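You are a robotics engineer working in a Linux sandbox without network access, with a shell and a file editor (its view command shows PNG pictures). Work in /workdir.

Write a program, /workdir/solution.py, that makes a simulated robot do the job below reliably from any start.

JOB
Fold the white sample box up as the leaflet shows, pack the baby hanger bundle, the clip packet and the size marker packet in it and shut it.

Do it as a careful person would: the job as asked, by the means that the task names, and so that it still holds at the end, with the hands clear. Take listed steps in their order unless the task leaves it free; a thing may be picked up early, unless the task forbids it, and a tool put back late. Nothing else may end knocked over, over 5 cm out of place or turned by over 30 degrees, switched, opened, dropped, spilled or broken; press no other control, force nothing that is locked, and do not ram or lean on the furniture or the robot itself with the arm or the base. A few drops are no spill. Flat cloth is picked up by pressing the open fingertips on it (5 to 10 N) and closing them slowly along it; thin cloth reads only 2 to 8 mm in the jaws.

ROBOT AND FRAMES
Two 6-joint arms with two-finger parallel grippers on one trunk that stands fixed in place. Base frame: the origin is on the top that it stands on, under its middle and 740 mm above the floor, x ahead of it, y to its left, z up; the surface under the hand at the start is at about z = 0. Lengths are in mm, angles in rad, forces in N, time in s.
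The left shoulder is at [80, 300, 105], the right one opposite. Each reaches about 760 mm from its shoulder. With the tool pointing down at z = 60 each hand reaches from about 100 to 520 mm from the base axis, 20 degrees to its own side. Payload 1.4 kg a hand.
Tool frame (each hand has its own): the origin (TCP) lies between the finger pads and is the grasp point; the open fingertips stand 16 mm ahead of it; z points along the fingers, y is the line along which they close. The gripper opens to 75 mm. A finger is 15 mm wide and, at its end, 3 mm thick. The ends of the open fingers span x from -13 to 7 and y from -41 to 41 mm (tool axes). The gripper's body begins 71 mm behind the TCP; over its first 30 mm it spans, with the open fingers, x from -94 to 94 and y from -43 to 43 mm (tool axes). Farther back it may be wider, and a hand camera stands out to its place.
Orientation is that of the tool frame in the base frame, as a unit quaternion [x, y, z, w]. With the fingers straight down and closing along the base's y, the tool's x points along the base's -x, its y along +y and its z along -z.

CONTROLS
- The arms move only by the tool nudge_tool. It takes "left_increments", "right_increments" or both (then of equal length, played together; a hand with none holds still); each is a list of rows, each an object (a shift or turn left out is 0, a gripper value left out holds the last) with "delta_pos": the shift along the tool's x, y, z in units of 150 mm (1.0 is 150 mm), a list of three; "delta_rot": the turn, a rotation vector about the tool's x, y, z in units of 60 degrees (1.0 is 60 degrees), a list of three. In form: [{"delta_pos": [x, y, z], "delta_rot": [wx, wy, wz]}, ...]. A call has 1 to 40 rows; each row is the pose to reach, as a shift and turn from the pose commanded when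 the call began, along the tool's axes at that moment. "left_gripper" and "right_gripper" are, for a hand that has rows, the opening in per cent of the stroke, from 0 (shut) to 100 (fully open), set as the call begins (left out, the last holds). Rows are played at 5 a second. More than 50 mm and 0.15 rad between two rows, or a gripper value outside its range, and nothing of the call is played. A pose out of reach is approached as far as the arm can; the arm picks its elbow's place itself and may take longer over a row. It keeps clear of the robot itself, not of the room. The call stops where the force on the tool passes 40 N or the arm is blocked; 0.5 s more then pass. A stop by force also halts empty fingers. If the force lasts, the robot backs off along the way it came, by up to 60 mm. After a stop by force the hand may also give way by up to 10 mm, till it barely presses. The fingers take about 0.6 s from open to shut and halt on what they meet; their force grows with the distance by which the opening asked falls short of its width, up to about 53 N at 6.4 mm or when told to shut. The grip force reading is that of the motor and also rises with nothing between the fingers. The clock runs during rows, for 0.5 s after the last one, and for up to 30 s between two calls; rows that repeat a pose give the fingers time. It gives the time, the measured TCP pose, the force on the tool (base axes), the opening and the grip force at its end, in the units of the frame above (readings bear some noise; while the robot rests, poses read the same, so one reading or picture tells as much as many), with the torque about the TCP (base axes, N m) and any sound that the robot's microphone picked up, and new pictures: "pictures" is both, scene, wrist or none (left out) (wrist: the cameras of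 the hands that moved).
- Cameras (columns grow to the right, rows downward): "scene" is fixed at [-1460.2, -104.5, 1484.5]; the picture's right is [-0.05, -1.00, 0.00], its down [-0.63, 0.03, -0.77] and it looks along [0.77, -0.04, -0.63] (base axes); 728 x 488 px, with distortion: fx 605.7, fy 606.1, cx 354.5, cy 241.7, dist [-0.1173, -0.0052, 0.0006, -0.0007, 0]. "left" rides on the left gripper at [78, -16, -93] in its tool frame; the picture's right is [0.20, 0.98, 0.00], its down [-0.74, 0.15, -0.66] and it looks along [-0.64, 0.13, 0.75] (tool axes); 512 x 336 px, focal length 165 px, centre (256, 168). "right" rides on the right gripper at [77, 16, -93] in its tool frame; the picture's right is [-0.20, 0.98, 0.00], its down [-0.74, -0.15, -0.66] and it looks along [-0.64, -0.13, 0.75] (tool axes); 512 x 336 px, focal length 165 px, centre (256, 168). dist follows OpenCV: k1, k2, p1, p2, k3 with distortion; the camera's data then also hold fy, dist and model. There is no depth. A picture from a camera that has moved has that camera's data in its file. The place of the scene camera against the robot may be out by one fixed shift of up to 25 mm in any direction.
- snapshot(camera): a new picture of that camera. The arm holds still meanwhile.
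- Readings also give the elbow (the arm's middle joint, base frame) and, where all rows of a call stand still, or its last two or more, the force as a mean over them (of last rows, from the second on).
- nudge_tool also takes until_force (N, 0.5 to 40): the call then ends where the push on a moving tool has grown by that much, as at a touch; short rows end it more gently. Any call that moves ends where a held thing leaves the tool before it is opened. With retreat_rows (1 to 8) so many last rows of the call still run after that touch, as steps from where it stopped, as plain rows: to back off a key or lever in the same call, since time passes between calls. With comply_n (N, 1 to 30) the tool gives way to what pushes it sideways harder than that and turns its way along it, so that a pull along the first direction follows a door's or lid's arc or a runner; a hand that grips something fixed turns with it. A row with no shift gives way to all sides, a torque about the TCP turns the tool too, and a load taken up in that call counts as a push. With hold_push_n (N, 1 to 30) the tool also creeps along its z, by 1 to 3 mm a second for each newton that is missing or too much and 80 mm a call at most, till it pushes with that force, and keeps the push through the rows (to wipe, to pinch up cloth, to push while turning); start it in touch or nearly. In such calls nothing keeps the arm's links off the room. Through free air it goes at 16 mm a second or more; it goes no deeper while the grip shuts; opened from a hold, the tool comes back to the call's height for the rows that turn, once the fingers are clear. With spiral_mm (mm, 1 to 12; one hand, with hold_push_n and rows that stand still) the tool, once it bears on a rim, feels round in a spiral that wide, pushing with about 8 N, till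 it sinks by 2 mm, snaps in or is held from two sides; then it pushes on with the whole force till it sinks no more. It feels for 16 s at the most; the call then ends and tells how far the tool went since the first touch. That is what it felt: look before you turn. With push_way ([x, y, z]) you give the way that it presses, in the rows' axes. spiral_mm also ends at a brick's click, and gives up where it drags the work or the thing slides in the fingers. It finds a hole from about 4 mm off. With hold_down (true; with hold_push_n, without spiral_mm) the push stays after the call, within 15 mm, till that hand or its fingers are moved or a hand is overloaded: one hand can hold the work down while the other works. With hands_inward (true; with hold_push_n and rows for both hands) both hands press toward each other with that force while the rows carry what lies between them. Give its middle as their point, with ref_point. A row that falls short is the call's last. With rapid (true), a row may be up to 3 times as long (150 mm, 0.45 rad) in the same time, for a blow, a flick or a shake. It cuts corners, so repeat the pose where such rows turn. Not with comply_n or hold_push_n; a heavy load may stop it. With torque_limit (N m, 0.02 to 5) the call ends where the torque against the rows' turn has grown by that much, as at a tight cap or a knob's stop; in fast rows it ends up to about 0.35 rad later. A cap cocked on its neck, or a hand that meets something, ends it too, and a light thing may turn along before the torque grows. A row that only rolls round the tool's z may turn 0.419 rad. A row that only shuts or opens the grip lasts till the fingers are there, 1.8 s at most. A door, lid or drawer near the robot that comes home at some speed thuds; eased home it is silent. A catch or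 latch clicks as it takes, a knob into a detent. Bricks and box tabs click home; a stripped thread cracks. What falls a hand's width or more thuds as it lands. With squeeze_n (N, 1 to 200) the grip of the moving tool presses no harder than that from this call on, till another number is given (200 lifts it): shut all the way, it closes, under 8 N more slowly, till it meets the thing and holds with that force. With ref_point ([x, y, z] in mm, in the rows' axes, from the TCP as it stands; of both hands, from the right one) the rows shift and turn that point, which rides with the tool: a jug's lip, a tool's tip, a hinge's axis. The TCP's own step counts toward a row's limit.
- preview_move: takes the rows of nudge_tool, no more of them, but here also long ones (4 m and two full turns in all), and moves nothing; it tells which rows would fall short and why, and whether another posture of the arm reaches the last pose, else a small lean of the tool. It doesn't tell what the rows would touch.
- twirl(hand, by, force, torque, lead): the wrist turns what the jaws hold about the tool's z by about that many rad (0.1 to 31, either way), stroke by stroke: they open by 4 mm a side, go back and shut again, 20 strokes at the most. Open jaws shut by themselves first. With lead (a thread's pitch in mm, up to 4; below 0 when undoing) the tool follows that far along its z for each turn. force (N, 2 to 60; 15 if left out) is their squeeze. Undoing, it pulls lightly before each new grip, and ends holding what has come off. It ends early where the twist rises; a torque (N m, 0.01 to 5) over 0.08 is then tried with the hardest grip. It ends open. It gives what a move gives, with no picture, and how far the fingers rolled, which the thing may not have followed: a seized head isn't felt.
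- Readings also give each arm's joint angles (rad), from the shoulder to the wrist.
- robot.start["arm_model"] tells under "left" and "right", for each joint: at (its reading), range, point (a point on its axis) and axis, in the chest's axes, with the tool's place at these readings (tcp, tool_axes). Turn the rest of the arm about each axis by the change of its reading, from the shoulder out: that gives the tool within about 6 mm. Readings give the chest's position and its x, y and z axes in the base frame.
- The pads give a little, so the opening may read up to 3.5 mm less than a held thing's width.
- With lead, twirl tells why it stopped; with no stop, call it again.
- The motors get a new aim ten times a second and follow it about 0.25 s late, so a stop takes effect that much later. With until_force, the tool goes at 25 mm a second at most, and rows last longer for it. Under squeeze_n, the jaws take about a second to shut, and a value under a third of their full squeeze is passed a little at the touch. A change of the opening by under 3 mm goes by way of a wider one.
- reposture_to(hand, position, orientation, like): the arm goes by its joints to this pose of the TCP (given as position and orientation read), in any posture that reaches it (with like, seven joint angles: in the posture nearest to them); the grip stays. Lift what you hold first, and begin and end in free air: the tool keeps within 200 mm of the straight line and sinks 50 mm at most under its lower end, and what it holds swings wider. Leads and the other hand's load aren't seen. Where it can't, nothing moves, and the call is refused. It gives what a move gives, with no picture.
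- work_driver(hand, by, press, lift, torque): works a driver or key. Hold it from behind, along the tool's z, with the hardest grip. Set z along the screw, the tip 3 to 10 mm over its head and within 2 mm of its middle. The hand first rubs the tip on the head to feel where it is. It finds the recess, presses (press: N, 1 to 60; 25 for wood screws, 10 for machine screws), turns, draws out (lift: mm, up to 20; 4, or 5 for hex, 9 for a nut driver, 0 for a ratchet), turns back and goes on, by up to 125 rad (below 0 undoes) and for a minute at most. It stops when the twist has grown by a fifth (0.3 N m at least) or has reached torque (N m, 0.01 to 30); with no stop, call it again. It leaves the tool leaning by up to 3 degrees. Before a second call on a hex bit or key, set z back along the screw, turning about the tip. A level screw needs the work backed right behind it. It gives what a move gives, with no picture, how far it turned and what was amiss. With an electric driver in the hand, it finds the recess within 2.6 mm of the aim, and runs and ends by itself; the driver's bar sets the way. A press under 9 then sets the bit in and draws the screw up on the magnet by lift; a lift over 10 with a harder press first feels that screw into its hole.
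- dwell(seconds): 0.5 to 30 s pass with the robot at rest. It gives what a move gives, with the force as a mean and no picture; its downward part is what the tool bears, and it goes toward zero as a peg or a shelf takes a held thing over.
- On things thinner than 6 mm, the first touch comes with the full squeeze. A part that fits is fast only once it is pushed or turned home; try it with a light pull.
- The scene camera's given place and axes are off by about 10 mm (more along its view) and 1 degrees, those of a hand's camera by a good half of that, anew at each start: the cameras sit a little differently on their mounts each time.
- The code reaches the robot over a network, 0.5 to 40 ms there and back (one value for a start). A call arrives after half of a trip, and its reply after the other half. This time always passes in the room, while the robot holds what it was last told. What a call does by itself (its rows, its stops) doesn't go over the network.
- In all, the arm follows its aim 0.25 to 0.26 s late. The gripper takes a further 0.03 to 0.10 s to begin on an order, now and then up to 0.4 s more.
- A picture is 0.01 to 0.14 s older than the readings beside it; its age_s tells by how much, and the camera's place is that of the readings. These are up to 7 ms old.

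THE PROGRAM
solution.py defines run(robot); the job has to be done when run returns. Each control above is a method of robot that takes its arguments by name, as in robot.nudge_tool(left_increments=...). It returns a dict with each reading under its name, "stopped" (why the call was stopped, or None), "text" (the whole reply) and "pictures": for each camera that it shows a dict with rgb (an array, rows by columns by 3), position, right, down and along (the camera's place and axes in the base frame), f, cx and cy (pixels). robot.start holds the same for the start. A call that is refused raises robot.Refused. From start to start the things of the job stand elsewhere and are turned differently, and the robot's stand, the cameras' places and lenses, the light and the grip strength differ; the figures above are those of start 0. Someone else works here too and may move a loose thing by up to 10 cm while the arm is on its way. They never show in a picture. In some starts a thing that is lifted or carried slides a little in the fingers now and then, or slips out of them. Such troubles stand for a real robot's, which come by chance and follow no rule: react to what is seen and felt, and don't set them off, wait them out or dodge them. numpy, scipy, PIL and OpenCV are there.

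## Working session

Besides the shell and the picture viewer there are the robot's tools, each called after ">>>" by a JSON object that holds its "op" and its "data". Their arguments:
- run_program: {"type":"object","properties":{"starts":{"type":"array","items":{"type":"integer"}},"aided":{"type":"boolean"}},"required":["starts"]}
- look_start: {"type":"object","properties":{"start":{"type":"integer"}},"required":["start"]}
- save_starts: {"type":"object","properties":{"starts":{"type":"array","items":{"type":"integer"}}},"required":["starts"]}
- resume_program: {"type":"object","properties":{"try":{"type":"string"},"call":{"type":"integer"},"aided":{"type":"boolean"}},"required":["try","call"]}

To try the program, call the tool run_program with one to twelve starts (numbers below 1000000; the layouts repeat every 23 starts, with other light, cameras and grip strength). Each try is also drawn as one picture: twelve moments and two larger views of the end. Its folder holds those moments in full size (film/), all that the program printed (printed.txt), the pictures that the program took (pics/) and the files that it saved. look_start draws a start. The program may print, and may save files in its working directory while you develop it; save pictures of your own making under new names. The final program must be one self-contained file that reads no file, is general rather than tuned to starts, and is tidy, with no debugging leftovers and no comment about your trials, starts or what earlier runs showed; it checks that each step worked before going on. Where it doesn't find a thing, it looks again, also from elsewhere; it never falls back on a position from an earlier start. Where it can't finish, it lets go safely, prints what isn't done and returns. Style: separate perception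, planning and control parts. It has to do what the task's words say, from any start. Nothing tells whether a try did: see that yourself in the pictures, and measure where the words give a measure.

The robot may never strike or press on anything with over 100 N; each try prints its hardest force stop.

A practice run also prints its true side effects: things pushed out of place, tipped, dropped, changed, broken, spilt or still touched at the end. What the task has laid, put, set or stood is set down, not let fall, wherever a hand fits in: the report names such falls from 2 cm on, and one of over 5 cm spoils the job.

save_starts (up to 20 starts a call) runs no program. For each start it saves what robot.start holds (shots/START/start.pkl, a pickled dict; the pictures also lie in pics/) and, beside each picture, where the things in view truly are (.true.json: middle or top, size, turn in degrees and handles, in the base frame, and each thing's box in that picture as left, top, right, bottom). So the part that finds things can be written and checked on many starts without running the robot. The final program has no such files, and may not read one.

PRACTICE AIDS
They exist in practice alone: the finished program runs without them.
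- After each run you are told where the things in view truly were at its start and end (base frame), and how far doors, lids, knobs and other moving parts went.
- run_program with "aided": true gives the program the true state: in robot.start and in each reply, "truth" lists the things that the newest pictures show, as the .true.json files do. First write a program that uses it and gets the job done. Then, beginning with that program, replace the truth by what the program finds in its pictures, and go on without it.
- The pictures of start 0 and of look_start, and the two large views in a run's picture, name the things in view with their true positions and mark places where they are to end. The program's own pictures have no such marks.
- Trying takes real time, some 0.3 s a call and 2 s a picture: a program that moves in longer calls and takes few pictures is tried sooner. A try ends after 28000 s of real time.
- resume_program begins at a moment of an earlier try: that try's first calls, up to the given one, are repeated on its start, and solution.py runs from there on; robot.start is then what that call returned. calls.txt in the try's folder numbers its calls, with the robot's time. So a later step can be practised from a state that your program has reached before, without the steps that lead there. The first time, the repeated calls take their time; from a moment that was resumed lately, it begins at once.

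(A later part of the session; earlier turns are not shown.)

```bash
cd /workdir; sed -n 280,302p src/f_skills.py; cat src/d_control.py src/e_looking.py
```

```text
    def swing_lid(self, way, last):
        """The left fingertips push the lid over; they also press toward its hinge, so as not to slide off the tuck."""
        box, force = self.world.box, np.zeros(3)
        self.left.travel(way.start(box), 0)
        for swing in [*np.linspace(box.swing, last, int(abs(last - box.swing) / 12) + 2), last]:
            self.world.box = box.swung(swing)
            outward, normal = self.world.box.panel('lid')[:3, 1:3].T
            force = normal * (force @ normal) - np.interp(swing, (50, 85), (0.5, 3)) * outward
            force = self.left.follow(way.tool(box, swing), force, 6, ways=(normal,), speed=90, hold=1)

    def raise_lid(self):
        """Fold the back wall up by the lid while the right hand presses on the floor, and let it spring back."""
        box = self.world.box
        spot, *slant = self.choose(floor_press_choice(box), alone=True)
        way, tool = self.choose(lid_choice(box, SWING_RAISED), alone=True), reaching('right', apply(box.place, (*spot, CARD)), *slant)
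        self.approach(shift(z=80) @ tool, 0)
        self.right.move(shift(z=15) @ tool)
        self.right.move(shift(z=-5) @ tool, speed=35)
        self.right.move(tool, push=(-PRESS * Z, FINGERTIP))
        self.swing_lid(way, SWING_RAISED)
        self.rig.wait(6)
        self.left.move([way.tool(box, swing) for swing in np.linspace(SWING_RAISED, SWING_REST, 5)[1:]], speed=90)
        self.world.box = box.swung(SWING_REST)


# ======================================================================================
# Control
# ======================================================================================

FRICTION_BAND = np.radians([0.35, 0.9, 0.95, 0.85, 0.75, 0.75])
MOST_TRIM = np.radians(1.5)
ROW_SHIFT, ROW_TURN, ROW_GIVE, ROWS_A_SECOND, ROWS_A_CALL = 45.0, 8.0, 20.0, 5, 40
WRIST_LAG = 0.085
FULL_SQUEEZE = 200


class Stopped(Failure):
    """The robot ended a move at a jolt, or because something slid out from between the fingers."""


class Rig:
    """The link to the robot: it sends rows, and keeps the readings of both arms."""

    def __init__(self, robot, world):
        self.robot, self.world, self.clicks = robot, world, 0
        self.arms = {hand: Arm(self, hand) for hand in HANDS}
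        self.wait(0.5)
        self.restart()

    def take(self, reply):
        for hand, arm in self.arms.items():
            arm.update(reply)
            self.world.bodies[hand] = standing_spheres(hand, arm.joints, arm.opening)
        self.clicks += sum(line.count('click') for line in reply['text'].splitlines() if 'heard' in line)
        return reply

    def restart(self):
        for arm in self.arms.values():
            arm.restart()

    def wait(self, seconds):
        self.take(self.robot.dwell(seconds=seconds))

    def view(self, camera):
        """A picture, taken once the soft arm has come to rest."""
        self.wait(0.5)
        picture = self.robot.snapshot(camera=camera)['pictures'][camera]
        if camera not in HANDS:
            return View(picture, self.world.screens())
        arm = self.arms[camera]
        return View(picture, self.world.screens(camera), camera, arm.read, arm.opening)

    def nudge(self, rows, **options):
        """Play commanded poses, a list for each hand that moves."""
        for hand, poses in rows.items():
            steps = inverse(self.arms[hand].command) @ np.array(poses)
            turns = np.degrees(rotation_vector(steps[:, :3, :3])) / 60
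            options[f'{hand}_increments'] = [{'delta_pos': (step[:3, 3] / 150).tolist(), 'delta_rot': turned.tolist()}
                                             for step, turned in zip(steps, turns)]
        try:
            reply = self.take(self.robot.nudge_tool(**options))
        except self.robot.Refused as refusal:
            raise Failure(f'a move was refused: {refusal}')
        for hand, poses in rows.items():
            self.arms[hand].command = poses[-1]
        if reply['stopped']:
            self.restart()
        return reply

    def send(self, rows, **options):
        """Play any number of rows. A stop, or a row that falls short by much, is a Failure."""
        count = max(map(len, rows.values()))
        rows = {hand: poses + poses[-1:] * (count - len(poses)) for hand, poses in rows.items()}
        for first in range(0, count, ROWS_A_CALL):
            reply = self.nudge({hand: poses[first:first + ROWS_A_CALL] for hand, poses in rows.items()}, **options)
            if reply['stopped']:
                raise Stopped(f'a move was {reply["stopped"]}')
            for distance, angle in re.findall(r'short by ([\d.]+) mm and ([\d.]+) rad', reply['text']):
                if float(distance) > 3 or float(angle) > 0.07:
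                    self.recover_commands(rows)
                    raise Failure('a move fell short')

    def recover_commands(self, hands):
        """After a row that fell short the commanded pose is unknown; any stop makes it the measured one."""
        for way in (-1, 1, -1, 1):
            if self.nudge({hand: [self.arms[hand].command @ shift(z=12 * way)] for hand in hands}, until_force=0.5)['stopped']:
                break
        self.restart()


class Arm:
    """One arm, commanded in true poses: the errors of its readings, its friction and its give are made up for."""

    def __init__(self, rig, hand):
        self.rig, self.hand, self.trim = rig, hand, np.zeros(6)
        self.read = self.opening = self.force = self.moment = None
        self.goal = self.lead = self.give = self.command = None

    def update(self, reply):
        hand = self.hand
        rotation = Rotation.from_quat(reply[f'{hand}_orientation']).as_matrix()
        self.read = joints_for(hand, pose(rotation, reply[f'{hand}_position']))
        self.opening = reply[f'{hand}_grip_width']
        self.force, self.moment = np.array(reply[f'{hand}_ft_force']), np.array(reply[f'{hand}_moment'])

    def restart(self):
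        """Take it that the arm is commanded to where it stands."""
        self.goal, self.lead, self.give = self.joints, np.zeros(6), np.zeros(6)
        self.command = tool_pose(self.hand, self.read)

    @property
    def errors(self):
        return self.rig.world.errors[self.hand]

    @property
    def joints(self):
        return self.read + joint_errors(self.hand, self.read, self.errors)

    @property
    def tool(self):
        return base_error(self.hand, self.errors) @ tool_pose(self.hand, self.joints)

    @property
    def aim(self):
        return base_error(self.hand, self.errors) @ tool_pose(self.hand, self.goal)

    @property
    def pushing(self):
        return self.give.any()

    def postures(self, poses):
        postures = joints_for(self.hand, inverse(base_error(self.hand, self.errors)) @ np.asarray(poses))
        if np.isnan(postures).any():
            raise Failure(f'the {self.hand} hand cannot reach where it is needed')
        return postures

    def line(self, poses, speed=120.0, spin=35.0):
        """Joint angles, one set a row, along straight lines through the poses; the sluggish wrist is sent ahead."""
        rows, last = [], self.aim
        for target in np.reshape(poses, (-1, 4, 4)):
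            distance, angle = gap(last, target)
            count = max(1, int(np.ceil(ROWS_A_SECOND * max(distance / speed, angle / spin) - 1e-6)))
            rows += [between(last, target, (k + 1) / count) for k in range(count)]
            last = target
        path = self.postures(rows)
        path[:-1, 3:] += WRIST_LAG * ROWS_A_SECOND * np.diff(path[:, 3:], axis=0)
        return path

    def commands(self, path, push=None):
        """Commanded poses for a joint path. Push, a force and the point of the tool that exerts it, changes by steps."""
        rows, path = [], list(path)
        while path:
            q = path.pop(0)
            wanted = np.zeros(6) if push is None else joint_give(self.hand, q, *push)
            change = gap(*tool_pose(self.hand, q + np.array([self.give, wanted])))[0]
            self.give = wanted if change <= ROW_GIVE else self.give + (wanted - self.give) * ROW_GIVE / change
            if change > ROW_GIVE and not path:
                path = [q]
            self.goal, self.lead = q, np.clip(self.lead + 3 * (q - self.goal), -FRICTION_BAND, FRICTION_BAND)
            reading = q - joint_errors(self.hand, q, self.errors) + self.trim + self.lead + self.give
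            target = tool_pose(self.hand, np.clip(reading, JOINT_LOW + 0.015, JOINT_HIGH - 0.015))
            last = rows[-1] if rows else self.command
            distance, angle = gap(last, target)
            count = int(max(distance / ROW_SHIFT, angle / ROW_TURN)) + 1
            rows += [between(last, target, (i + 1) / count) for i in range(count)]
        return rows

    def play(self, path, opening=None, squeeze=FULL_SQUEEZE, push=None, hold=0):
        """Run along a joint path and stand for hold more rows; the jaws move as it begins."""
        rows, options = self.commands(path, push), {}
        if opening is not None:
            options = {f'{self.hand}_gripper': float(np.clip(100 * opening / STROKE, 0, 100)), 'squeeze_n': squeeze}
        self.rig.send({self.hand: rows + rows[-1:] * hold}, **options)

    def move(self, poses, speed=120.0, spin=35.0, **options):
        self.play(self.line(poses, speed, spin), **options)

    def stay(self, **options):
        self.play([self.goal], **options)

    def travel(self, goal, opening=None, load=()):
        """Go through free air to a pose or a posture, and note for the next moves how far off the arm comes to rest."""
        goal = self.postures(goal) if goal.ndim == 2 else goal
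        widest = max(self.opening, opening or 0)
        self.play(free_path(self.rig.world, self.hand, self.goal, goal, widest, load), opening, hold=1)
        self.trim = np.clip(self.trim + 0.7 * (self.goal - self.joints), -MOST_TRIM, MOST_TRIM)

    def land(self, target, way):
        """Set the fingertips down gently. They stay where they first touch, so a miss along a way is made good in the air."""
        offset = np.zeros(3)
        for attempt in range(3):
            if attempt:
                self.move([shift(z=12) @ self.aim, shift(*offset + 9 * Z) @ target], speed=60)
            self.move([shift(*offset + height * Z) @ target for height in (5, -3)], speed=40)
            miss = (apply(self.tool, FINGERTIP) - apply(target, FINGERTIP)) @ way
            if abs(miss) < 2.2:
                break
            offset -= 0.8 * miss * way

    def lacking(self, target, point, ways):
        """The added force, along some ways, that should bring a point of the tool to where a pose has it."""
        ways, miss = np.array(ways), apply(target, point) - apply(self.tool, point)
        return ways.T @ np.linalg.solve(ways @ compliance(self.hand, self.joints, point) @ ways.T, ways @ miss)

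    def follow(self, target, force, limit, point=FINGERTIP, ways=(X, Y, Z), **options):
        """Move to a pose against a load. Gives the force that would have made the point of the tool arrive."""
        self.move(target, push=(force, point), **options)
        force = force + self.lacking(target, point, ways)
        return force * min(1.0, limit / max(np.linalg.norm(force), 1e-6))


# ======================================================================================
# Looking: from where, and what follows from it
# ======================================================================================

PAN_BEARINGS = {'right': (-75, -35, 5, 45), 'left': (-70, -30, 10)}
PAN_RANGE = {'right': (-100, 70), 'left': (-70, 100)}
CALIBRATION_VIEWS = {'right': (10, (130, 330)), 'left': (6, (200, 520))}


class Eyes:
    """Takes pictures from chosen places and keeps the world up to date."""

    def __init__(self, rig):
        self.rig, self.world, self.arms = rig, rig.world, rig.arms
        self.surveyed = []

    def pan(self, hand, spread=0):
        """Views all round from near the arm's base, starting with the nearest."""
        arm, views = self.arms[hand], []
        bearings = np.clip(np.array(PAN_BEARINGS[hand]) + spread, *PAN_RANGE[hand])
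        for bearing in bearings[::1 if np.degrees(arm.joints[0]) < bearings.mean() else -1]:
            arm.travel(pan_posture(hand, bearing), STROKE)
            views.append(self.rig.view(hand))
        return views

    def survey(self):
        """Find the blank and the leaflet, and learn from the blank's outline how far each arm's readings are off."""
        world, views = self.world, []
        for spread in (0, -18, 12):
            views += self.pan('right', spread)
            fit = find_blank(views, world.errors, work_place(480, -80, 0))
            if fit.agreement() > 0.5:
                break
        else:
            raise Failure('the flat box is not to be seen')
        world.box, world.errors = fit.box, fit.errors
        self.surveyed = views + self.pan('left') + [self.rig.view('scene')]
        world.leaflet = find_leaflet(self.surveyed, world.errors, world.box, work_place(470, 285, -43), 140)
        for hand in ('right', 'left'):
            self.calibrate(hand)
            self.arms[hand].travel(rest_posture(hand))
        world.leaflet = find_leaflet(self.surveyed, world.errors, world.box, world.leaflet, 0)

    def calibrate(self, hand):
        """Look at the flat box from the postures that tell most about a hand's errors; the right hand places the box."""
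        world, arm, (count, distances) = self.world, self.arms[hand], CALIBRATION_VIEWS[hand]
        views = [view for view in self.surveyed if view.hand == hand]

        def unknowns():
            return Unknowns(world.box, world.errors, (), 30.0 if hand == 'right' else 0.3, views)

        def fitted(reaches):
            fit = Fit(unknowns(), views, world.leaflet, reaches)
            world.box, world.errors = fit.box, fit.errors
            return fit

        postures = view_postures(world, views[0], apply(world.box.place, (0, 60, 0)), arm.joints, distances, 90)
        gains = view_gains(world, views[0], unknowns(), postures)
        measures, taken = tip_measures(views[0], postures, world.box), []
        for _ in range(2):
            information, chosen = fitted((18, 10, 4)).information, []
            for _ in range(count // 2):
                chosen.append(best_view(information, gains, measures, view_costs(postures, arm.joints, taken, 0.03)))
                information = information + gains[chosen[-1]]
                taken.append(postures[chosen[-1]])
            while chosen:
                arm.travel(postures[chosen.pop(travel_cost(postures[chosen], arm.joints).argmin())], STROKE)
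                views.append(self.rig.view(hand))
                self.surveyed.append(views[-1])
        if fitted((12, 6, 3, 2, 2)).agreement() < 0.5:
            raise Failure(f'the pictures of the {hand} hand do not agree on where the box is')

    def read(self, views, spans):
        """Fit the box to some views; where they do not show it as expected, search round that place."""
        world = self.world
        fit = read_box(views, world.errors, world.box, world.leaflet, spans)
        if fit.agreement() < 0.5:
            sights = [card_sight(view, world.errors, placed_shape(world.leaflet, LEAFLET)) for view in views]
            place = search_place(sights, world.box.shape(), world.box.place, 130, 35, 14, 3)[0]
            other = read_box(views, world.errors, world.box.moved(place), world.leaflet, spans)
            return max(fit, other, key=Fit.agreement)
        return fit

    def look(self, spans=None, hand='right'):
        """Measure the box's place and the creases in spans, from as many places as that takes."""
        world, arm, spans = self.world, self.arms[hand], spans or {}
        wanted = {'x': 1.0, 'y': 1.0, 'yaw': 0.4} | dict.fromkeys(spans, 2.5)
        views, taken = [self.rig.view(hand)], [arm.joints]
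        for more in range(3, -1, -1):
            fit = self.read(views, spans)
            sure = all(fit.doubt[name] < most for name, most in wanted.items())
            surprise = max([abs(fit.box.angles[name] - world.box.angles[name]) for name in spans], default=-1)
            if not more or (sure and fit.agreement() > 0.55 and len(views) > (surprise >= 0) + (surprise > 20)):
                break
            box = fit.box if fit.agreement() > 0.4 else world.box
            unknowns = Unknowns(box, world.errors, fit.creases)
            focus = np.mean([box.crease(name)[:3, 3] for name in spans] + [box.place[:3, 3]], 0)
            postures = view_postures(world, views[0], focus, arm.joints, (140, 300), 24 + more)
            measures = np.diag([1 / wanted.get(name, 1e3) for name in unknowns.names])
            gains = view_gains(world, views[0], unknowns, postures)
            taken.append(postures[best_view(fit.information, gains, measures, view_costs(postures, arm.joints, taken, 0.5))])
            arm.travel(taken[-1])
            views.append(self.rig.view(hand))
        if fit.agreement() < 0.4:
            raise Failure('the box is not to be seen')
        world.box = fit.box

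    def glance(self, hand):
        """Make sure, just before touching the box, that it still lies where it was seen."""
        world = self.world
        fit = read_box([self.rig.view(hand)], world.errors, world.box, world.leaflet, {}, 6.0)
        distance, angle = gap(fit.box.place, world.box.place)
        if fit.weights.sum() > 40 and (fit.agreement() < 0.35 or distance > 7 or angle > 3):
            raise Failure('the box is not where it was')

    def spot(self, name, views, hidden_by=()):
        """Note where some views show a thing. Tells whether any does."""
        sights = [item_sight(view, self.world.errors, name, hidden_by) for view in views]
        spots = [(size * (1 if sight.view.hand else 0.3), index, place)
                 for index, sight in enumerate(sights) for size, place in item_spots(sight, name)]
        for _, index, guess in sorted(spots, key=lambda spot: -spot[0])[:4]:
            place = find_item(sights[index], name, guess, 30)
            if place is not None:
                self.world.items[name] = place
                return True
        return False

    def search(self, name):
        """Look all round for a thing."""
        self.world.items.pop(name, None)
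        for spread in (0, 20, -20):
            for hand in HANDS:
                if self.spot(name, self.pan(hand, spread)):
                    return
            if self.spot(name, [self.rig.view('scene')]):
                return
        raise Failure(f'the {name} is not to be seen')

    def check(self, hand, name):
        """Measure a thing's place from just above where it was seen."""
        world, view = self.world, self.rig.view(hand)
        sight = item_sight(view, world.errors, name, placed_shape(world.box.place, world.box.shape()[1:]))
        place = find_item(sight, name, world.items[name], 25)
        if place is not None:
            world.items[name] = place
        elif not self.spot(name, [view]):
            self.search(name)

    def inspect(self, hand, name):
        """Measure a thing's place from as near and as steep as a hand's camera gets."""
        arm, camera = self.arms[hand], next(view for view in self.surveyed if view.hand == hand)
        arm.travel(steep_view(self.world, camera, self.world.items[name][:3, 3], arm.joints), STROKE)
        self.check(hand, name)
```

```bash
cd /workdir; cat src/a_geometry.py
```

```text
"""Fold the white sample box, pack three things in it and shut it.

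Parts: geometry (poses, arm and box models), perception, planning, control and the job.
Lengths are in mm. Angles are in degrees, except for joint angles, which are in radians.
"""
import contextlib
import copy
import itertools
import re
from typing import NamedTuple

import cv2
import numpy as np
from scipy.linalg import block_diag
from scipy.sparse import csr_matrix
from scipy.sparse.csgraph import dijkstra
from scipy.spatial import KDTree
from scipy.spatial.distance import cdist
from scipy.spatial.transform import Rotation

# ======================================================================================
# Geometry: poses
# ======================================================================================

X, Y, Z = np.eye(3)


class Failure(Exception):
    """A step could not be done."""


def sind(angle):
    return np.sin(np.radians(angle))


def cosd(angle):
    return np.cos(np.radians(angle))


def wrap(angle):
    return (angle + 180.0) % 360.0 - 180.0


def unit(v):
    return np.asarray(v, float) / np.linalg.norm(v, axis=-1, keepdims=True)


def pose(rotation=np.eye(3), position=(0, 0, 0)):
    T = np.eye(4)
    T[:3, :3], T[:3, 3] = rotation, position
    return T


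def shift(x=0.0, y=0.0, z=0.0):
    return pose(position=(x, y, z))


def turn(axis, angle, at=(0, 0, 0)):
    """The turn by an angle about an axis through a point."""
    R = cv2.Rodrigues(unit(axis) * np.radians(angle))[0]
    return pose(R, np.asarray(at, float) - R @ at)


def flat_pose(x, y, yaw):
    return shift(x, y) @ turn(Z, yaw)


def yaw_of(T):
    return np.degrees(np.arctan2(T[1, 0], T[0, 0]))


def inverse(T):
    return pose(T[:3, :3].T, -T[:3, :3].T @ T[:3, 3])


def apply(T, points):
    return np.asarray(points, float) @ T[:3, :3].T + T[:3, 3]


def rotation_vector(R):
    return Rotation.from_matrix(R).as_rotvec()


def between(A, B, share):
    step = cv2.Rodrigues(rotation_vector(A[:3, :3].T @ B[:3, :3]) * share)[0]
    return pose(A[:3, :3] @ step, A[:3, 3] * (1 - share) + B[:3, 3] * share)


def small_motion(values):
    return pose(cv2.Rodrigues(np.radians(values[:3]))[0], values[3:6])


def screws(axes, points):
    """Turns by one degree about axes through points, as rows: the turn and the motion of the origin."""
    return np.radians(np.concatenate([axes, np.cross(points, axes)], -1))


def frame_screws(T):
    """The six parts of a small motion of a frame, as such rows."""
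    return np.vstack([screws(T[:3, :3].T, T[:3, 3]), np.c_[np.zeros((3, 3)), T[:3, :3].T]])


def gap(A, B):
    """Distance and angle between two poses."""
    cosine = (np.trace(A[:3, :3].T @ B[:3, :3]) - 1) / 2
    return np.linalg.norm(A[:3, 3] - B[:3, 3]), np.degrees(np.arccos(np.clip(cosine, -1, 1)))


# ======================================================================================
# Geometry: the arms
# ======================================================================================

HANDS = ('left', 'right')
ARM_BASE = {'left': np.array([60.0, 300.0, 105.0]), 'right': np.array([60.0, -300.0, 105.0])}
LINKS = np.array([[0, 0, 0], [20, 0, 0], [0, 0, 264], [-60, 0, 245], [0, 0, 74.3], [0, 0, 0]])
JOINT_AXES = np.array([Z, Y, Y, Y, -X, Z])
JOINT_CROSS = np.cross(np.eye(3), JOINT_AXES[:, None])
WRIST_TO_TCP = np.array([45.0, 0.0, 165.6])
JOINT_LOW = np.array([-2.58, -1.535, 0.45, -1.535, -1.535, -2.059])
JOINT_HIGH = np.array([2.58, 2.059, 3.054, 1.535, 1.535, 2.059])
JOINT_STIFFNESS = np.array([80.0, 80.0, 80.0, 10.0, 10.0, 10.0])
MAX_GIVE = 90.0
STROKE = 75.0
FINGERTIP = np.array([-6.0, 0.0, 16.0])
DOWN = pose(np.diag([-1.0, 1.0, -1.0]))


def chain(hand, q):
    """The points and axes of the joints and the pose of the tool, for one or many postures."""
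    angles = np.asarray(q)[..., None, None]
    steps = np.zeros(angles.shape[:-2] + (4, 4))
    steps[..., :3, :3] = np.eye(3) + np.sin(angles) * JOINT_CROSS + (1 - np.cos(angles)) * (JOINT_CROSS @ JOINT_CROSS)
    steps[..., :3, 3], steps[..., 3, 3] = LINKS, 1.0
    steps[..., 0, :3, 3] = ARM_BASE[hand]
    for k in range(1, 6):
        steps[..., k, :, :] = steps[..., k - 1, :, :] @ steps[..., k, :, :]
    axes = (steps[..., :3, :3] @ JOINT_AXES[..., None])[..., 0]
    return steps[..., :3, 3], axes, steps[..., 5, :, :] @ shift(*WRIST_TO_TCP)


def tool_pose(hand, q):
    return chain(hand, q)[2]


def joints_for(hand, poses):
    """Joint angles for a tool pose or an array of them; NaN where it is out of reach."""
    poses = np.asarray(poses)
    x_axis, z_axis = poses[..., :3, 0], poses[..., :3, 2]
    wrist = poses[..., :3, 3] - poses[..., :3, :3] @ WRIST_TO_TCP - ARM_BASE[hand]
    swing = np.arctan2(wrist[..., 1], wrist[..., 0])
    c, s = np.cos(swing), np.sin(swing)
    sideways = np.arcsin(np.clip(c * z_axis[..., 1] - s * z_axis[..., 0], -1, 1))
    pitch = np.arctan2(c * z_axis[..., 0] + s * z_axis[..., 1], z_axis[..., 2])
    pitch = (pitch + np.pi / 4) % (2 * np.pi) - np.pi / 4
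    unrolled = np.stack([c * np.cos(pitch), s * np.cos(pitch), -np.sin(pitch)], -1)
    roll = np.arctan2((x_axis * np.cross(z_axis, unrolled)).sum(-1), (x_axis * unrolled).sum(-1))
    upper, fore, last = LINKS[2, 2], np.linalg.norm(LINKS[3]), LINKS[4, 2]
    out = np.hypot(wrist[..., 0], wrist[..., 1]) - LINKS[1, 0] - last * np.sin(pitch)
    up = wrist[..., 2] - last * np.cos(pitch)
    cosine = (out ** 2 + up ** 2 - upper ** 2 - fore ** 2) / (2 * upper * fore)
    bend = np.where(np.abs(cosine) <= 1, np.arccos(np.clip(cosine, -1, 1)), np.nan)
    shoulder = np.arctan2(out, up) - np.arctan2(fore * np.sin(bend), upper + fore * np.cos(bend))
    elbow = bend + np.arctan2(-LINKS[3, 0], LINKS[3, 2])
    return np.stack([swing, shoulder, elbow, pitch - shoulder - elbow, sideways, roll], -1)


def joint_margin(q):
    """Degrees left to the nearest joint limit."""
    return np.nan_to_num(np.degrees(np.minimum(q - JOINT_LOW, JOINT_HIGH - q).min(-1)), nan=-90.0)


def compliance(hand, q, point):
    """How far a point of the tool gives way to a force, in mm a newton."""
    points, axes, tool = chain(hand, q)
    levers = np.cross(axes, apply(tool, point) - points)
    return levers.T @ (levers / JOINT_STIFFNESS[:, None]) / 1000.0


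def joint_give(hand, q, force, point):
    """How far the soft joints must be overdriven for a force at a point of the tool; for one or many postures."""
    points, axes, tool = chain(hand, q)
    where = (tool[..., :3, :3] @ np.asarray(point)[..., None])[..., 0] + tool[..., :3, 3]
    moments = np.cross((where[..., None, :] - points) / 1000.0, np.asarray(force)[..., None, :])
    give = (moments * axes).sum(-1) / JOINT_STIFFNESS
    lead = np.linalg.norm(tool_pose(hand, q + give)[..., :3, 3] - tool[..., :3, 3], axis=-1, keepdims=True)
    return give * np.minimum(1.0, MAX_GIVE / np.maximum(lead, 1.0))


# A hand's errors are 18 numbers: the offsets of its joints (degrees), then a small motion of its camera on the mount
# and one of the arm's base.
USUAL_ERRORS = np.r_[np.zeros(12), 0.0, -0.65, 0.0, np.zeros(3)]
ERROR_SPREAD = np.array([0.8, 0.4, 0.4, 2.2, 2.2, 2.2, 0.5, 0.5, 0.5, 4, 4, 7, 0.25, 0.25, 0.01, 7, 7, 2])
WRIST_SAG = 0.011 * np.array([0, 0, 0, 1, 1, 0])


def joint_errors(hand, q, errors):
    """How far the joints stand beyond their readings: by their offsets, and as the wrist sags under the hand."""
    points, axes, _ = chain(hand, q)
    levers = (np.cross(Z, points[..., 5:, :] + 43 * axes[..., 5:, :] - points) * axes).sum(-1)
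    return np.radians(errors[:6] + WRIST_SAG * levers)


def base_error(hand, errors):
    return shift(*ARM_BASE[hand]) @ small_motion(errors[12:]) @ shift(*-ARM_BASE[hand])


def other_hand(hand):
    return HANDS[hand == 'left']


# ======================================================================================
# Geometry: the box
# ======================================================================================
# Box frame: origin under the middle of the floor, x to its right, y toward the lid.
# Crease frame of a panel: x along its crease, y into the panel, z out of its inner face.

CARD = 3.0


class Slab:
    """A convex plate: an outline in the x-y plane and a thickness about that plane."""

    def __init__(self, outline, thickness):
        self.outline = np.c_[np.array(outline, float)[:, :2], np.zeros(len(outline))]
        self.sides = np.roll(self.outline, -1, 0) - self.outline
        outward = unit(np.cross(self.sides, Z))
        self.outward = outward * np.sign(((self.outline - self.outline.mean(0)) * outward).sum(1))[:, None]
        self.normals = np.vstack([self.outward, Z, -Z])
        self.limits = np.r_[(self.outline * self.outward).sum(1), thickness / 2, thickness / 2]
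        self.low, self.high = self.outline.min(0) - Z * thickness / 2, self.outline.max(0) + Z * thickness / 2

    def holds(self, frame, points):
        return (apply(inverse(frame), points) @ self.normals.T <= self.limits).all(-1)

    def distance(self, frame, points):
        """The distance of points from the slab's bounding block."""
        local = (points - frame[:3, 3]) @ frame[:3, :3]
        return beyond(np.maximum(self.low - local, local - self.high))

    def depth(self, frame, eye, rays):
        """How far each ray goes till it meets the slab."""
        normals = self.normals @ frame[:3, :3].T
        slopes = rays @ normals.T
        reach = (self.limits - normals @ (eye - frame[:3, 3])) / np.where(slopes == 0, 1e-9, slopes)
        enter = np.where(slopes < 0, reach, 0).max(1)
        return np.where(enter < np.where(slopes >= 0, reach, np.inf).min(1), enter, np.inf)


def beyond(outside):
    """Signed distance from a block, given how far outside a point is along each of its axes."""
    return np.linalg.norm(np.maximum(outside, 0), axis=-1) + np.minimum(outside.max(-1), 0)


class Panel(Slab):
    """A panel of the blank, given by its crease and its outline as the blank lies flat."""

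    def __init__(self, parent, crease, outward, outline):
        outward = np.array([*outward, 0.0])
        self.parent = parent
        self.flat = pose(np.stack([np.cross(outward, Z), outward, Z], 1), (*crease, CARD / 2))
        super().__init__(apply(inverse(self.flat), np.c_[outline, np.zeros(len(outline))]), CARD)
        self.length = self.high[1]


def symmetric(right_half):
    return right_half + [(-x, y) for x, y in reversed(right_half)]


def make_panels():
    panels = {
        'floor': Panel(None, (0, 0), (0, 1), symmetric([(111.5, -91.5), (111.5, 91.5)])),
        'front wall': Panel('floor', (0, -91.5), (0, -1), symmetric([(111.8, -91.5), (111.8, -149.7)])),
        'wall top': Panel('front wall', (0, -149.7), (0, -1), symmetric([(109.2, -149.7), (109.2, -156.5)])),
        'inner wall': Panel('wall top', (0, -156.5), (0, -1), symmetric([(109.2, -156.5), (106.3, -212.8)])),
        'back wall': Panel('floor', (0, 91.5), (0, 1), symmetric([(111.5, 91.5), (111.5, 149.6)])),
        'lid': Panel('back wall', (0, 149.6), (0, 1), symmetric([(107.3, 149.6), (107.3, 323.0)])),
        'tuck': Panel('lid', (0, 323.0), (0, 1), symmetric([(102.5, 323.0), (90.8, 373.1)])),
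    }
    side = [(111.5, -88.2), (169.9, -88.2), (169.9, 88.2), (111.5, 88.2)]
    ear = [(114.3, 88.2), (168.0, 88.2), (168.0, 128.3), (158.0, 148.4), (114.3, 148.4)]
    wing = [(107.1, 155.9), (121.2, 159.5), (135.8, 173.5), (157.4, 211.2), (157.4, 297.1), (107.1, 317.0)]
    for name, s in (('left', -1), ('right', 1)):
        panels[f'{name} side'] = Panel('floor', (s * 111.5, 0), (s, 0), [(s * x, y) for x, y in side])
        panels[f'{name} lid wing'] = Panel('lid', (s * 107.1, 254.0), (s, 0), [(s * x, y) for x, y in wing])
        for end, e in (('front', -1), ('back', 1)):
            panels[f'{name} {end} ear'] = Panel(f'{name} side', (s * 141.0, e * 88.2), (0, e),
                                                [(s * x, e * y) for x, y in ear])
    return panels


PANELS = make_panels()
CREASES = [name for name in PANELS if name != 'floor']
STEPS = {name: inverse(PANELS[p.parent].flat) @ p.flat for name, p in PANELS.items() if p.parent}
SIDES = ('left side', 'right side')
FRONT_EARS = ('left front ear', 'right front ear')
BACK_EARS = ('left back ear', 'right back ear')
WINGS = ('left lid wing', 'right lid wing')
FRONT = ('front wall', 'wall top', 'inner wall')


def hangs_on(name, crease):
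    return name is not None and (name == crease or hangs_on(PANELS[name].parent, crease))


# For each crease, which panels turn with it.
TURNS_WITH = {crease: np.array([hangs_on(name, crease) for name in PANELS]) for crease in PANELS}


class Box:
    """Where the box lies and how far each crease is folded."""

    def __init__(self, place, angles=None):
        self.place = place
        self.angles = {name: 0.0 for name in CREASES} | dict(angles or {})

    def folded(self, angles):
        return Box(self.place, self.angles | angles)

    def moved(self, place):
        return Box(place, self.angles)

    @property
    def swing(self):
        """How far the lid has turned in all, from lying flat behind the box (0) to shut (180)."""
        return self.angles['back wall'] + self.angles['lid']

    def swung(self, swing):
        """The box with its lid swung further over; the back wall goes first, till it stands upright."""
        wall = min(90.0, swing - self.angles['lid'])
        return self.folded({'back wall': wall, 'lid': swing - wall})

    def crease(self, name):
        """The crease frame that a panel would have if it were not folded."""
        return self.panel(PANELS[name].parent) @ STEPS[name]

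    def panel(self, name):
        if name == 'floor':
            return self.place @ PANELS[name].flat
        return self.crease(name) @ turn(X, self.angles[name])

    def frames(self):
        """The frames of all panels, in the order of PANELS."""
        frames = {'floor': self.panel('floor')}
        for name in CREASES:
            frames[name] = frames[PANELS[name].parent] @ STEPS[name] @ turn(X, self.angles[name])
        return np.array([frames[name] for name in PANELS])

    def shape(self):
        return list(zip(self.moved(np.eye(4)).frames(), PANELS.values()))


# ======================================================================================
# Geometry: the leaflet and the things to pack
# ======================================================================================
# A shape is a list of slabs, each with its frame.

LEAFLET_WIDTH, LEAFLET_DEPTH, LEAFLET_HEIGHT, LEAFLET_LEAN = 420.0, 193.0, 265.0, 21.0
ITEM_HEIGHT = 17.0


def block(length, width, height, frame=np.eye(4)):
    return frame @ shift(z=height / 2), Slab(symmetric([(length / 2, -width / 2), (length / 2, width / 2)]), height)


def wire(points, width):
    """The shape of a bent wire that lies on the table."""
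    points = np.array(points, float)
    return [block(np.linalg.norm(b - a) + width / 2, width, ITEM_HEIGHT,
                  flat_pose(*(a + b) / 2, np.degrees(np.arctan2(*(b - a)[::-1]))))
            for a, b in zip(points, points[1:])]


def placed_shape(place, shape):
    return [(place @ frame, slab) for frame, slab in shape]


def outline_points(shape, spacing=12.0):
    """Points all along the edges of a shape."""
    return np.vstack([apply(frame, np.linspace(start, start + side, int(np.linalg.norm(side) / spacing) + 2))
                      for frame, slab in shape for start, side in zip(slab.outline, slab.sides)])


def make_leaflet():
    slope = LEAFLET_HEIGHT / cosd(LEAFLET_LEAN)
    face = shift(y=-LEAFLET_DEPTH / 2) @ turn(X, 90 - LEAFLET_LEAN) @ shift(y=slope / 2)
    return [block(LEAFLET_WIDTH, slope, 1.0, face), block(LEAFLET_WIDTH, LEAFLET_DEPTH, 1.0)]


class Item(NamedTuple):
    """A thing to pack. The jaws close along its y, on a part of the given width whose middle is at grip_y."""
    shape: list
    width: float
    grip_y: float
    solid: bool


LEAFLET = make_leaflet()
HANGER_FRAME = [(0, -5), (80, 23), (87, 32), (82, 41.5), (-82, 41.5), (-87, 32), (-80, 23), (0, -5)]
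HANGER_HOOK = [(0, -5), (2, -16), (12, -23), (12, -35), (2, -42), (-9, -38), (-13, -29)]
ITEMS = {
    'baby hanger bundle': Item(wire(HANGER_FRAME, 6.0) + wire(HANGER_HOOK, 6.0), 6.0, 41.5, False),
    'clip packet': Item([block(85.0, 45.0, ITEM_HEIGHT)], 45.0, 0.0, True),
    'size marker packet': Item([block(70.0, 40.0, ITEM_HEIGHT)], 40.0, 0.0, True),
}
```

```bash
cd /workdir; sed -n 1,420p src/c_planning.py
```

```text
# ======================================================================================
# Planning: clearance and free paths
# ======================================================================================

# Spheres (x, y, z, radius) round the gripper and round one finger, in tool axes.
BODY_SPHERES = np.array([(x, y, -88, 19) for x in (-76, -45, -14) for y in (-25, 25)]
                        + [(x, y, -77, 7) for x in (-88, -66, -44, -22, 0) for y in (-37, 37)]
                        + [(-45, 0, -115, 35), (-45, 0, -145, 35), (30, 0, -108, 20), (58, 0, -104, 20)], float)
CAMERA_SPHERE = {'left': (80, -16, -100, 24), 'right': (80, 16, -100, 24)}
FINGER_SPHERES = np.array([(2, 3, -15, 4), (-16, 3, -15, 4), (-34, 3, -15, 4), (-2, 8, -40, 8), (-28, 8, -40, 8),
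                           (-54, 8, -40, 8), (-5, 12, -60, 12), (-38, 12, -60, 12), (-72, 12, -60, 12)], float)
POLE_SPHERES = np.array([(0, 0, 10, 55), (0, 0, 60, 40)] + [(-0.3 * z, 0, z, 32) for z in range(100, 600, 40)], float)
BASE_RADIUS = 42.0
ARM_MARGIN = np.array([0, 0, 0, 20.0])
JOINT_LEVERS = np.array([400.0, 380.0, 330.0, 200.0, 160.0, 90.0])
# The middle four joints of postures with the hand drawn in: low, half up and high.
DRAWN_IN = np.radians([(-8, 110, 78, 0), (-25, 100, 80, 0), (-35, 85, 75, 0)])


def arm_spheres(hand, q, opening):
    """Centres and radii of spheres that cover an arm from its shoulder to near its fingertips."""
    points, axes, tool = chain(hand, q)
    fingers = FINGER_SPHERES + (0, opening / 2, 0, 0)
    on_tool = np.vstack([fingers, fingers * (1, -1, 1, 1), BODY_SPHERES, CAMERA_SPHERE[hand]])
    centres = [on_tool[:, :3] @ np.swapaxes(tool[..., :3, :3], -1, -2) + tool[..., None, :3, 3]]
    radii = [on_tool[:, 3]]
    shoulder, elbow, pitch, wrist = (points[..., k, None, :] for k in range(1, 5))
    forearm = elbow + 0.057 * (pitch - elbow) - 0.231 * np.cross(axes[..., 2, None, :], pitch - elbow)
    motor = wrist + 66 * axes[..., 4, None, :]
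    for start, end, shares, radius in ((wrist, motor, (0, 0.5, 1), 38), (motor, pitch, (0.5, 1), 38),
                                       (pitch, forearm, (0.2, 0.4, 0.6, 0.8, 1), 34),
                                       (elbow, shoulder, (0, 0.2, 0.4, 0.6, 0.8), 38)):
        shares = np.array(shares, float)[:, None]
        centres.append(start * (1 - shares) + end * shares)
        radii.append(np.full(len(shares), radius))
    return np.concatenate(centres, -2), np.concatenate(radii)


def segment_distance(points, start, end):
    way = end - start
    share = np.clip(((points - start) * way).sum(-1) / ((way * way).sum(-1) + 1e-9), 0, 1)
    return np.linalg.norm(points - start - share[..., None] * way, axis=-1)


def self_clearance(hand, q):
    """How far an arm stays outside the zones that the robot keeps free round its upper arm, its base and the trunk."""
    points, _, tool = chain(hand, q)
    marks = np.array([(*CAMERA_SPHERE[hand][:3], 72, 92), (-94, 0, -88, 124, 135), (0, 0, -88, 104, 115),
                      (0, 40, 0, 80, 92), (0, -40, 0, 80, 92)], float)
    places = marks[:, :3] @ np.swapaxes(tool[..., :3, :3], -1, -2) + tool[..., None, :3, 3]
    to_arm = segment_distance(places, points[..., None, 1, :], points[..., None, 2, :]) - marks[:, 3]
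    to_base = segment_distance(places, ARM_BASE[hand] - 150 * Z, ARM_BASE[hand]) - marks[:, 4]
    to_trunk = segment_distance(np.zeros(2), points[..., 2:4, :2], points[..., 3:5, :2]).min(-1) - 108
    wrist = points[..., 4, :] - ARM_BASE[hand]
    ahead = wrist[..., 0] * np.cos(q[..., 0]) + wrist[..., 1] * np.sin(q[..., 0]) - 60
    return np.min([to_arm.min(-1), to_base.min(-1), to_trunk, ahead, 3 * (156 - np.degrees(q[..., 2]))], 0)


def base_spheres(hand):
    return np.array([(*ARM_BASE[hand][:2], z, BASE_RADIUS) for z in (20, 60, 110)])


def standing_spheres(hand, q, opening):
    centres, radii = arm_spheres(hand, q, opening)
    return np.c_[centres, radii]


def sphere_distance(points, spheres):
    distances = cdist(points.reshape(-1, 3), spheres[:, :3])
    distances -= spheres[:, 3]
    return distances.min(-1).reshape(points.shape[:-1])


def leaflet_distance(points, leaflet):
    if leaflet is None:
        return np.full(points.shape[:-1], 1e3)
    x, y, z = np.moveaxis((points - leaflet[:3, 3]) @ leaflet[:3, :3], -1, 0)
    face = z * sind(LEAFLET_LEAN) - (y + LEAFLET_DEPTH / 2) * cosd(LEAFLET_LEAN)
    return beyond(np.stack([np.abs(x) - LEAFLET_WIDTH / 2, np.maximum(face, y - LEAFLET_DEPTH / 2),
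                            z - LEAFLET_HEIGHT], -1))


def box_distance(points, box, touched=()):
    nearest = np.full(points.shape[:-1], 1e3)
    for (name, panel), frame in zip(PANELS.items(), [] if box is None else box.frames()):
        if name not in touched:
            nearest = np.minimum(nearest, panel.distance(frame, points))
    return nearest


class World:
    """What is known of the things on the table and of the arms."""

    def __init__(self):
        self.box = self.leaflet = None
        self.items = {}
        self.errors = dict.fromkeys(HANDS, USUAL_ERRORS)
        self.bodies = {}

    def distance(self, hand, points, box, touched=(), alone=False):
        """How far points of an arm are from the table, the leaflet, the box and the rest of the robot."""
        other = other_hand(hand)
        robot = np.vstack([POLE_SPHERES, base_spheres(other)] + ([] if alone else [self.bodies[other] + ARM_MARGIN]))
        return np.min([points[..., 2], sphere_distance(points, robot), leaflet_distance(points, self.leaflet),
                       box_distance(points, box, touched)], 0)

    def clearance(self, hand, q, opening, box, touched=(), alone=False):
        centres, radii = arm_spheres(hand, q, opening)
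        return (self.distance(hand, centres, box, touched, alone) - radii).min(-1)

    def room(self, hand, q, opening, load=()):
        """The clearance for travel, which also counts the fingertips and the points of a load (tool axes)."""
        tool = tool_pose(hand, q)
        points = np.array([FINGERTIP + (0, side * (opening / 2 + 1.5), 0) for side in (-1, 0, 1)] + list(load))
        points = points @ np.swapaxes(tool[..., :3, :3], -1, -2) + tool[..., None, :3, 3]
        tips = np.minimum(self.distance(hand, points, self.box) - 5, points[..., 2] - ITEM_HEIGHT).min(-1)
        if len(load):
            own = np.concatenate([segment_distance(points, *np.moveaxis(chain(hand, q)[0][..., None, 1:3, :], -2, 0)),
                                  sphere_distance(points, base_spheres(hand)) + 40], -1)
            tips = np.minimum(tips, own.min(-1) - 40)
        return np.min([tips, self.clearance(hand, q, opening, self.box), self_clearance(hand, q)], 0)

    def screens(self, hand=None, body=None):
        """Spheres round the parts of the robot that may stand in a picture; a hand's camera knows its own gripper."""
        bodies = self.bodies | ({hand: (self.bodies[hand] if body is None else body)[-10:]} if hand else {})
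        return np.vstack([POLE_SPHERES, *map(base_spheres, HANDS), *bodies.values()])

    def item_points(self, name, place=None):
        return apply(self.items[name] if place is None else place, outline_points(ITEMS[name].shape))

    def ground_room(self, points, without=()):
        """How far points (in rows) stay from the leaflet, the trunk and the things on the table."""
        room = np.minimum(leaflet_distance(points, self.leaflet), sphere_distance(points, POLE_SPHERES[:2]))
        for name in set(self.items) - set(without):
            room = np.minimum(room, sphere_distance(points, np.insert(self.item_points(name), 3, 4.0, 1)))
        return room.min(-1)


def joint_line(hand, postures, shift_a_row=36.0, turn_a_row=7.0):
    """Rows along straight lines in joint space."""
    rows = []
    for a, b in zip(postures, postures[1:]):
        tools = tool_pose(hand, np.linspace(a, b, 7))
        steps = np.array([gap(A, B) for A, B in zip(tools, tools[1:])]).max(0) * 6
        count = int(max(steps[0] / shift_a_row, steps[1] / turn_a_row, np.degrees(np.abs(b - a).max()) / 9)) + 1
        rows += list(np.linspace(a, b, count + 1)[1:])
    return np.array(rows)


def find_path(room, start, goal, wanted):
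    """Postures from start to goal between which room(postures) stays large: a roadmap that is checked lazily."""
    ends = np.array([start, goal])
    at_ends = room(ends) - 2

    def free(q):
        away = np.linalg.norm((q[:, None] - ends) * JOINT_LEVERS, axis=-1)
        return room(q) >= np.minimum((at_ends + 0.1 * away).min(1), wanted)

    def leg_free(a, b):
        return free(np.linspace(a, b, int(np.linalg.norm((b - a) * JOINT_LEVERS) / 12) + 3)).all()

    if leg_free(start, goal):
        return [start, goal]
    random = np.random.default_rng(0)
    for count in (250, 800, 2000):
        shares = random.choice([0, 0, 0.2, 0.4, 0.6, 0.8, 1, 1], (count, 1))
        nodes = start * (1 - shares) + goal * shares
        drawn_in = DRAWN_IN[random.choice(len(DRAWN_IN), count)]
        nodes[:, 1:5] += random.choice([0, 0.3, 0.6, 1], (count, 1)) * (drawn_in - nodes[:, 1:5])
        nodes += random.choice([10, 25, 50, 90], (count, 1)) / JOINT_LEVERS * random.normal(size=(count, 6))
        nodes = np.clip(nodes, JOINT_LOW + 0.08, JOINT_HIGH - 0.08)
        nodes = np.vstack([ends, nodes[free(nodes)]])
        tree = KDTree(nodes * JOINT_LEVERS)
        lengths, near = (each[:, 1:] for each in tree.query(tree.data, min(25, len(nodes))))
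        graph = csr_matrix(((lengths * (1 + lengths / 400)).ravel(), near.ravel(), near.shape[1] * np.arange(len(nodes) + 1)))
        graph.resize(len(nodes), len(nodes))
        graph, good = graph.maximum(graph.T), set()
        for _ in range(60):
            before, route = dijkstra(graph, indices=1, return_predecessors=True)[1], [0]
            while before[route[-1]] >= 0:
                route.append(before[route[-1]])
            if route[-1] != 1:
                break
            for a, b in set(zip(route, route[1:])) - good:
                if leg_free(nodes[a], nodes[b]):
                    good.add((a, b))
                else:
                    graph[a, b] = graph[b, a] = np.inf
            if good.issuperset(zip(route, route[1:])):
                path = [start]
                while len(route) > 1:
                    far = next(k for k in range(len(route) - 1, 0, -1) if k == 1 or leg_free(path[-1], nodes[route[k]]))
                    route = route[far:]
                    path.append(nodes[route[0]])
                return path
    return None


def free_path(world, hand, start, goal, opening, load=()):
    for wanted in (18.0, 6.0):
        path = find_path(lambda q: world.room(hand, q, opening, load), start, goal, wanted)
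        if path:
            return joint_line(hand, path)
    raise Failure(f'no free path for the {hand} arm')


# ======================================================================================
# Planning: where to look from
# ======================================================================================

def pan_posture(hand, bearing):
    """A posture close to the arm's base from which its camera looks out over the table."""
    return joints_for(hand, flat_pose(*ARM_BASE[hand][:2], bearing) @ shift(250, 0, 140) @ DOWN)


def rest_posture(hand):
    return pan_posture(hand, 10 if hand == 'left' else -75)


def aimed_postures(view, focus, distances, freedom, seed):
    """Random postures that have a point in the picture of a hand's camera; with more freedom, farther from its middle."""
    azimuth, elevation, distance, roll, nod, side = np.random.default_rng(seed).uniform(
        (0, 30 - 18 * freedom, distances[0], -180, -28, -22 - 16 * freedom),
        (360, 88, distances[1] + 80 * freedom, 180, 4 + 10 * freedom, 22 + 16 * freedom), (6000 + 9000 * freedom, 6)).T
    axes = Rotation.from_euler('ZX', np.c_[azimuth, -90 - elevation], degrees=True)
    cameras = np.tile(np.eye(4), (len(azimuth), 1, 1))
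    cameras[:, :3, 3] = focus - distance[:, None] * axes.apply(Z)
    cameras[:, :3, :3] = (axes * Rotation.from_euler('ZXY', np.c_[roll, nod, side], degrees=True)).as_matrix()
    postures = joints_for(view.hand, cameras @ inverse(view.mount))
    return postures[joint_margin(postures) > 9]


def view_postures(world, view, focus, start, distances, count):
    """Free postures, near ones first, from which a hand's camera has a point in its picture."""
    found = np.zeros((0, 6))
    for freedom, least in ((0, 0), (1, 0), (1, -15)):
        if len(found) < (6 if least else count):
            postures = aimed_postures(view, focus, distances, freedom, count - least)
            centres, radii = arm_spheres(view.hand, postures, STROKE)
            apart = (sphere_distance(centres, world.bodies[other_hand(view.hand)]) - radii)[:, :-3].min(-1)
            spare = np.minimum(world.room(view.hand, postures, STROKE) - 25, (apart - 70) / 2)
            found = np.vstack([found, postures[spare > least]])
    if not len(found):
        raise Failure(f'the {view.hand} hand cannot look there')
    order = np.argsort(travel_cost(found, start))
    return found[np.r_[order[:count // 2], order[count // 2::max(1, len(order) * 2 // count)]][:count]]


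def steep_view(world, view, focus, start):
    """The posture from which a hand's camera tells best where a point on the table lies."""
    postures = view_postures(world, view, focus, start, (150, 450), 80)
    offsets = (tool_pose(view.hand, postures) @ view.mount)[:, :3, 3] - focus
    return postures[np.argmin((offsets ** 2).sum(1) / offsets[:, 2] / 200 + 0.5 * travel_cost(postures, start))]


def travel_cost(postures, start):
    return np.linalg.norm((postures - start) * JOINT_LEVERS, axis=-1) / 400


def view_gains(world, view, unknowns, postures):
    """For each posture: the information about the unknowns that a picture from there should give."""
    readings = postures - joint_errors(view.hand, postures, world.errors[view.hand])
    return np.array([unknowns.gain(view.imagined(read, world.screens(view.hand, standing_spheres(view.hand, q, STROKE))),
                                   world.leaflet) for q, read in zip(postures, readings)])


def view_costs(postures, start, taken, travel_weight):
    """Far postures take time, and those near one already taken tell little that is new."""
    return travel_weight * travel_cost(postures, start) + sum(np.exp(-(travel_cost(postures, q) / 0.3) ** 2) for q in taken)


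def best_view(information, gains, measures, costs):
    """The view that leaves the least doubt in some measures (rows of factors of the unknowns), for its cost."""
    doubts = np.einsum('ij,njk,ik->n', measures, np.linalg.inv(information + gains), measures)
    return np.argmin(np.log(doubts) + costs)


def tip_measures(view, postures, box):
    """How the place of the fingertips on the box, at some postures, depends on its place and the hand's errors."""
    rows = []
    for q in postures:
        errors = view.imagined(q, None).error_screws(np.eye(4)) * (np.arange(18) // 6 != 1)[:, None]
        motions = np.vstack([-frame_screws(box.place)[[3, 4, 2]], errors])
        rows.append((np.cross(motions[:, :3], apply(tool_pose(view.hand, q), FINGERTIP)) + motions[:, 3:]).T)
    return np.vstack(rows)


# ======================================================================================
# Planning: choosing among ways to do an action
# ======================================================================================

POOR = 6.0


class Key(NamedTuple):
    """A pose that an action passes, the box at that time, the panels it may touch and its push (force, point)."""
    tool: np.ndarray
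    opening: float
    box: Box
    touched: tuple = ()
    push: tuple = (np.zeros(3), FINGERTIP)


class Choice:
    """The options for one action of a hand; keys(option) gives the poses that it passes."""

    def __init__(self, hand, options, keys, dislike=lambda option: 0.0):
        self.hand, self.options = hand, list(options)
        table = [keys(option) for option in self.options]
        self.keys = table[0]
        self.tools = np.array([[key.tool for key in row] for row in table])
        self.pushes = np.array([[key.push for key in row] for row in table])
        self.dislikes = np.array([dislike(option) for option in self.options])

    def key_costs(self, world, motion=np.eye(4), alone=False):
        """For each option and key: a cost for being near to joint limits and to obstacles, with all moved."""
        postures = joints_for(self.hand, inverse(base_error(self.hand, world.errors[self.hand])) @ motion @ self.tools)
        costs = np.where(joint_margin(postures) < -3, 1000.0, 0.0)
        for k, key in enumerate(self.keys):
            open_options = np.flatnonzero(costs[:, :k + 1].max(1) < 1000)
            q, (forces, points) = postures[open_options, k], np.moveaxis(self.pushes[open_options, k], 1, 0)
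            commands = (q - joint_errors(self.hand, q, world.errors[self.hand])
                        + joint_give(self.hand, q, forces @ motion[:3, :3].T, points))
            clearance = world.clearance(self.hand, q, key.opening, key.box.moved(motion @ key.box.place), key.touched, alone)
            shares = np.array([(joint_margin(commands) - 1) / 12, clearance / 16, self_clearance(self.hand, commands) / 20])
            costs[open_options, k] = (np.maximum(0, 1 - shares) ** 2 + 4 * (shares < 0)).sum(0)
        return costs

    def best(self, world, motion=np.eye(4), alone=False):
        costs = self.key_costs(world, motion, alone).sum(1) + self.dislikes
        return costs.min(), self.options[costs.argmin()]


def work_place(along, across, yaw):
    """A place in the strip of table that runs out from the trunk, past the right arm."""
    return turn(Z, -43) @ flat_pose(along, across, yaw + 43)


def base_room(points):
    """How far the raised ones among some points of the box stay from the right arm's base."""
    return np.min(sphere_distance(points, base_spheres('right')), where=points[:, 2] > 12, initial=1e3)


def box_room(world, box, place, without=()):
    points = apply(place, outline_points(box.shape(), 20.0))
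    return min(world.ground_room(points, without), base_room(points))


def lifting_cost(world, box, name):
    """How hard it is to lift a side where the box lies."""
    swept = np.vstack([apply(box.place, outline_points(box.folded({name: angle}).shape())) for angle in (20, 45, 70, 100, 130)])
    return stroke_choice(box, name).best(world)[0] + max(0.0, 20 - base_room(swept))


def choose_place(world, box, wanted, actions, without=()):
    """Where the box should lie for some actions: where it lies if that will do, else near the wanted place."""
    choices = actions(box.moved(np.eye(4)))

    def cost(place):
        room = box_room(world, box, place, without)
        return sum(choice.best(world, place, alone=True)[0] for choice in choices) + max(0.0, 25 - room) / 5

    steps = [shift(x=20), shift(x=-20), shift(y=25), shift(y=-25), turn(Z, 7), turn(Z, -7)]
    best, least = wanted, cost(wanted)
    for _ in range(4):
        if least < 1.0:
            break
        costs = [cost(best @ step) + 0.3 for step in steps]
        if min(costs) >= least:
            break
        best, least = best @ steps[np.argmin(costs)], min(costs) - 0.3
    return box.place if cost(box.place) < least + 1.0 else best


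def box_route(world, box, goal, without=()):
    """Places along which the box can slide to a goal without meeting anything, bent aside if need be."""
    start, routes = box.place, []
    turning = wrap(yaw_of(goal) - yaw_of(start))
    shares = np.linspace(0, 1, int(max(gap(start, goal)[0] / 50, abs(turning) / 12)) + 3)
    enough = min(12.0, box_room(world, box, start, without), box_room(world, box, goal, without))
    for change in [turning] + [turning - 360 * np.sign(turning)] * int(abs(turning) > 120):
        for bend in (0, -20, 20, -40, 40, -60, 60):
            middles = (start[:3, 3] + shares[:, None] * (goal - start)[:3, 3]
                       + np.minimum(1, 2 * np.sin(np.pi * shares))[:, None] * work_place(0, bend, 0)[:3, 3])
            route = [flat_pose(*middle[:2], yaw_of(start) + change * share) for middle, share in zip(middles, shares)]
            room = min(box_room(world, box, place, without) for place in route)
            routes.append((max(0.0, enough - room) + abs(bend) / 20 + abs(change) / 100, route))
    return min(routes, key=lambda each: each[0])[1][1:]


# ======================================================================================
# Planning: how the hand meets the box
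# ======================================================================================

PALM = np.array([-90.0, 0.0, -71.0])
PRESS = 20.0
LEANS = (-30, -15, 0, 15, 30)
GRIP_PLACES = ({name: (-55, -28, 0, 28, 55) for name in SIDES + ('tuck',)} | {name: (-22, 0, 22) for name in WINGS}
               | {name: (-30, -15, 0, 15, 30) for name in FRONT})


class Style(NamedTuple):
    """How the jaws stand across a crease: how far along it, leaning along it, and which finger is the inner one."""
    along: float
    lean: float
    flip: int

    def tool(self, frame, y, z, tilt=0.0, opening=0.0):
        """The tool with its inner fingertip at (y, z) of a crease frame, tilted inward."""
        return (frame @ shift(self.along, y, z) @ turn(X, tilt) @ shift(y=opening / 2) @ turn(Y, self.lean)
                @ turn(Z, 180 * self.flip) @ DOWN @ shift(*-FINGERTIP))

    def stroking(self, crease, tilt, opening, y=-3.0):
        """The tool with its inner fingertip on the card beside a crease."""
        return self.tool(crease, y, CARD / 2, tilt, opening)

    def holding(self, crease, angle, radius, lead=0.0):
        """The tool in line with a panel, its fingertips at a distance from the crease."""
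```

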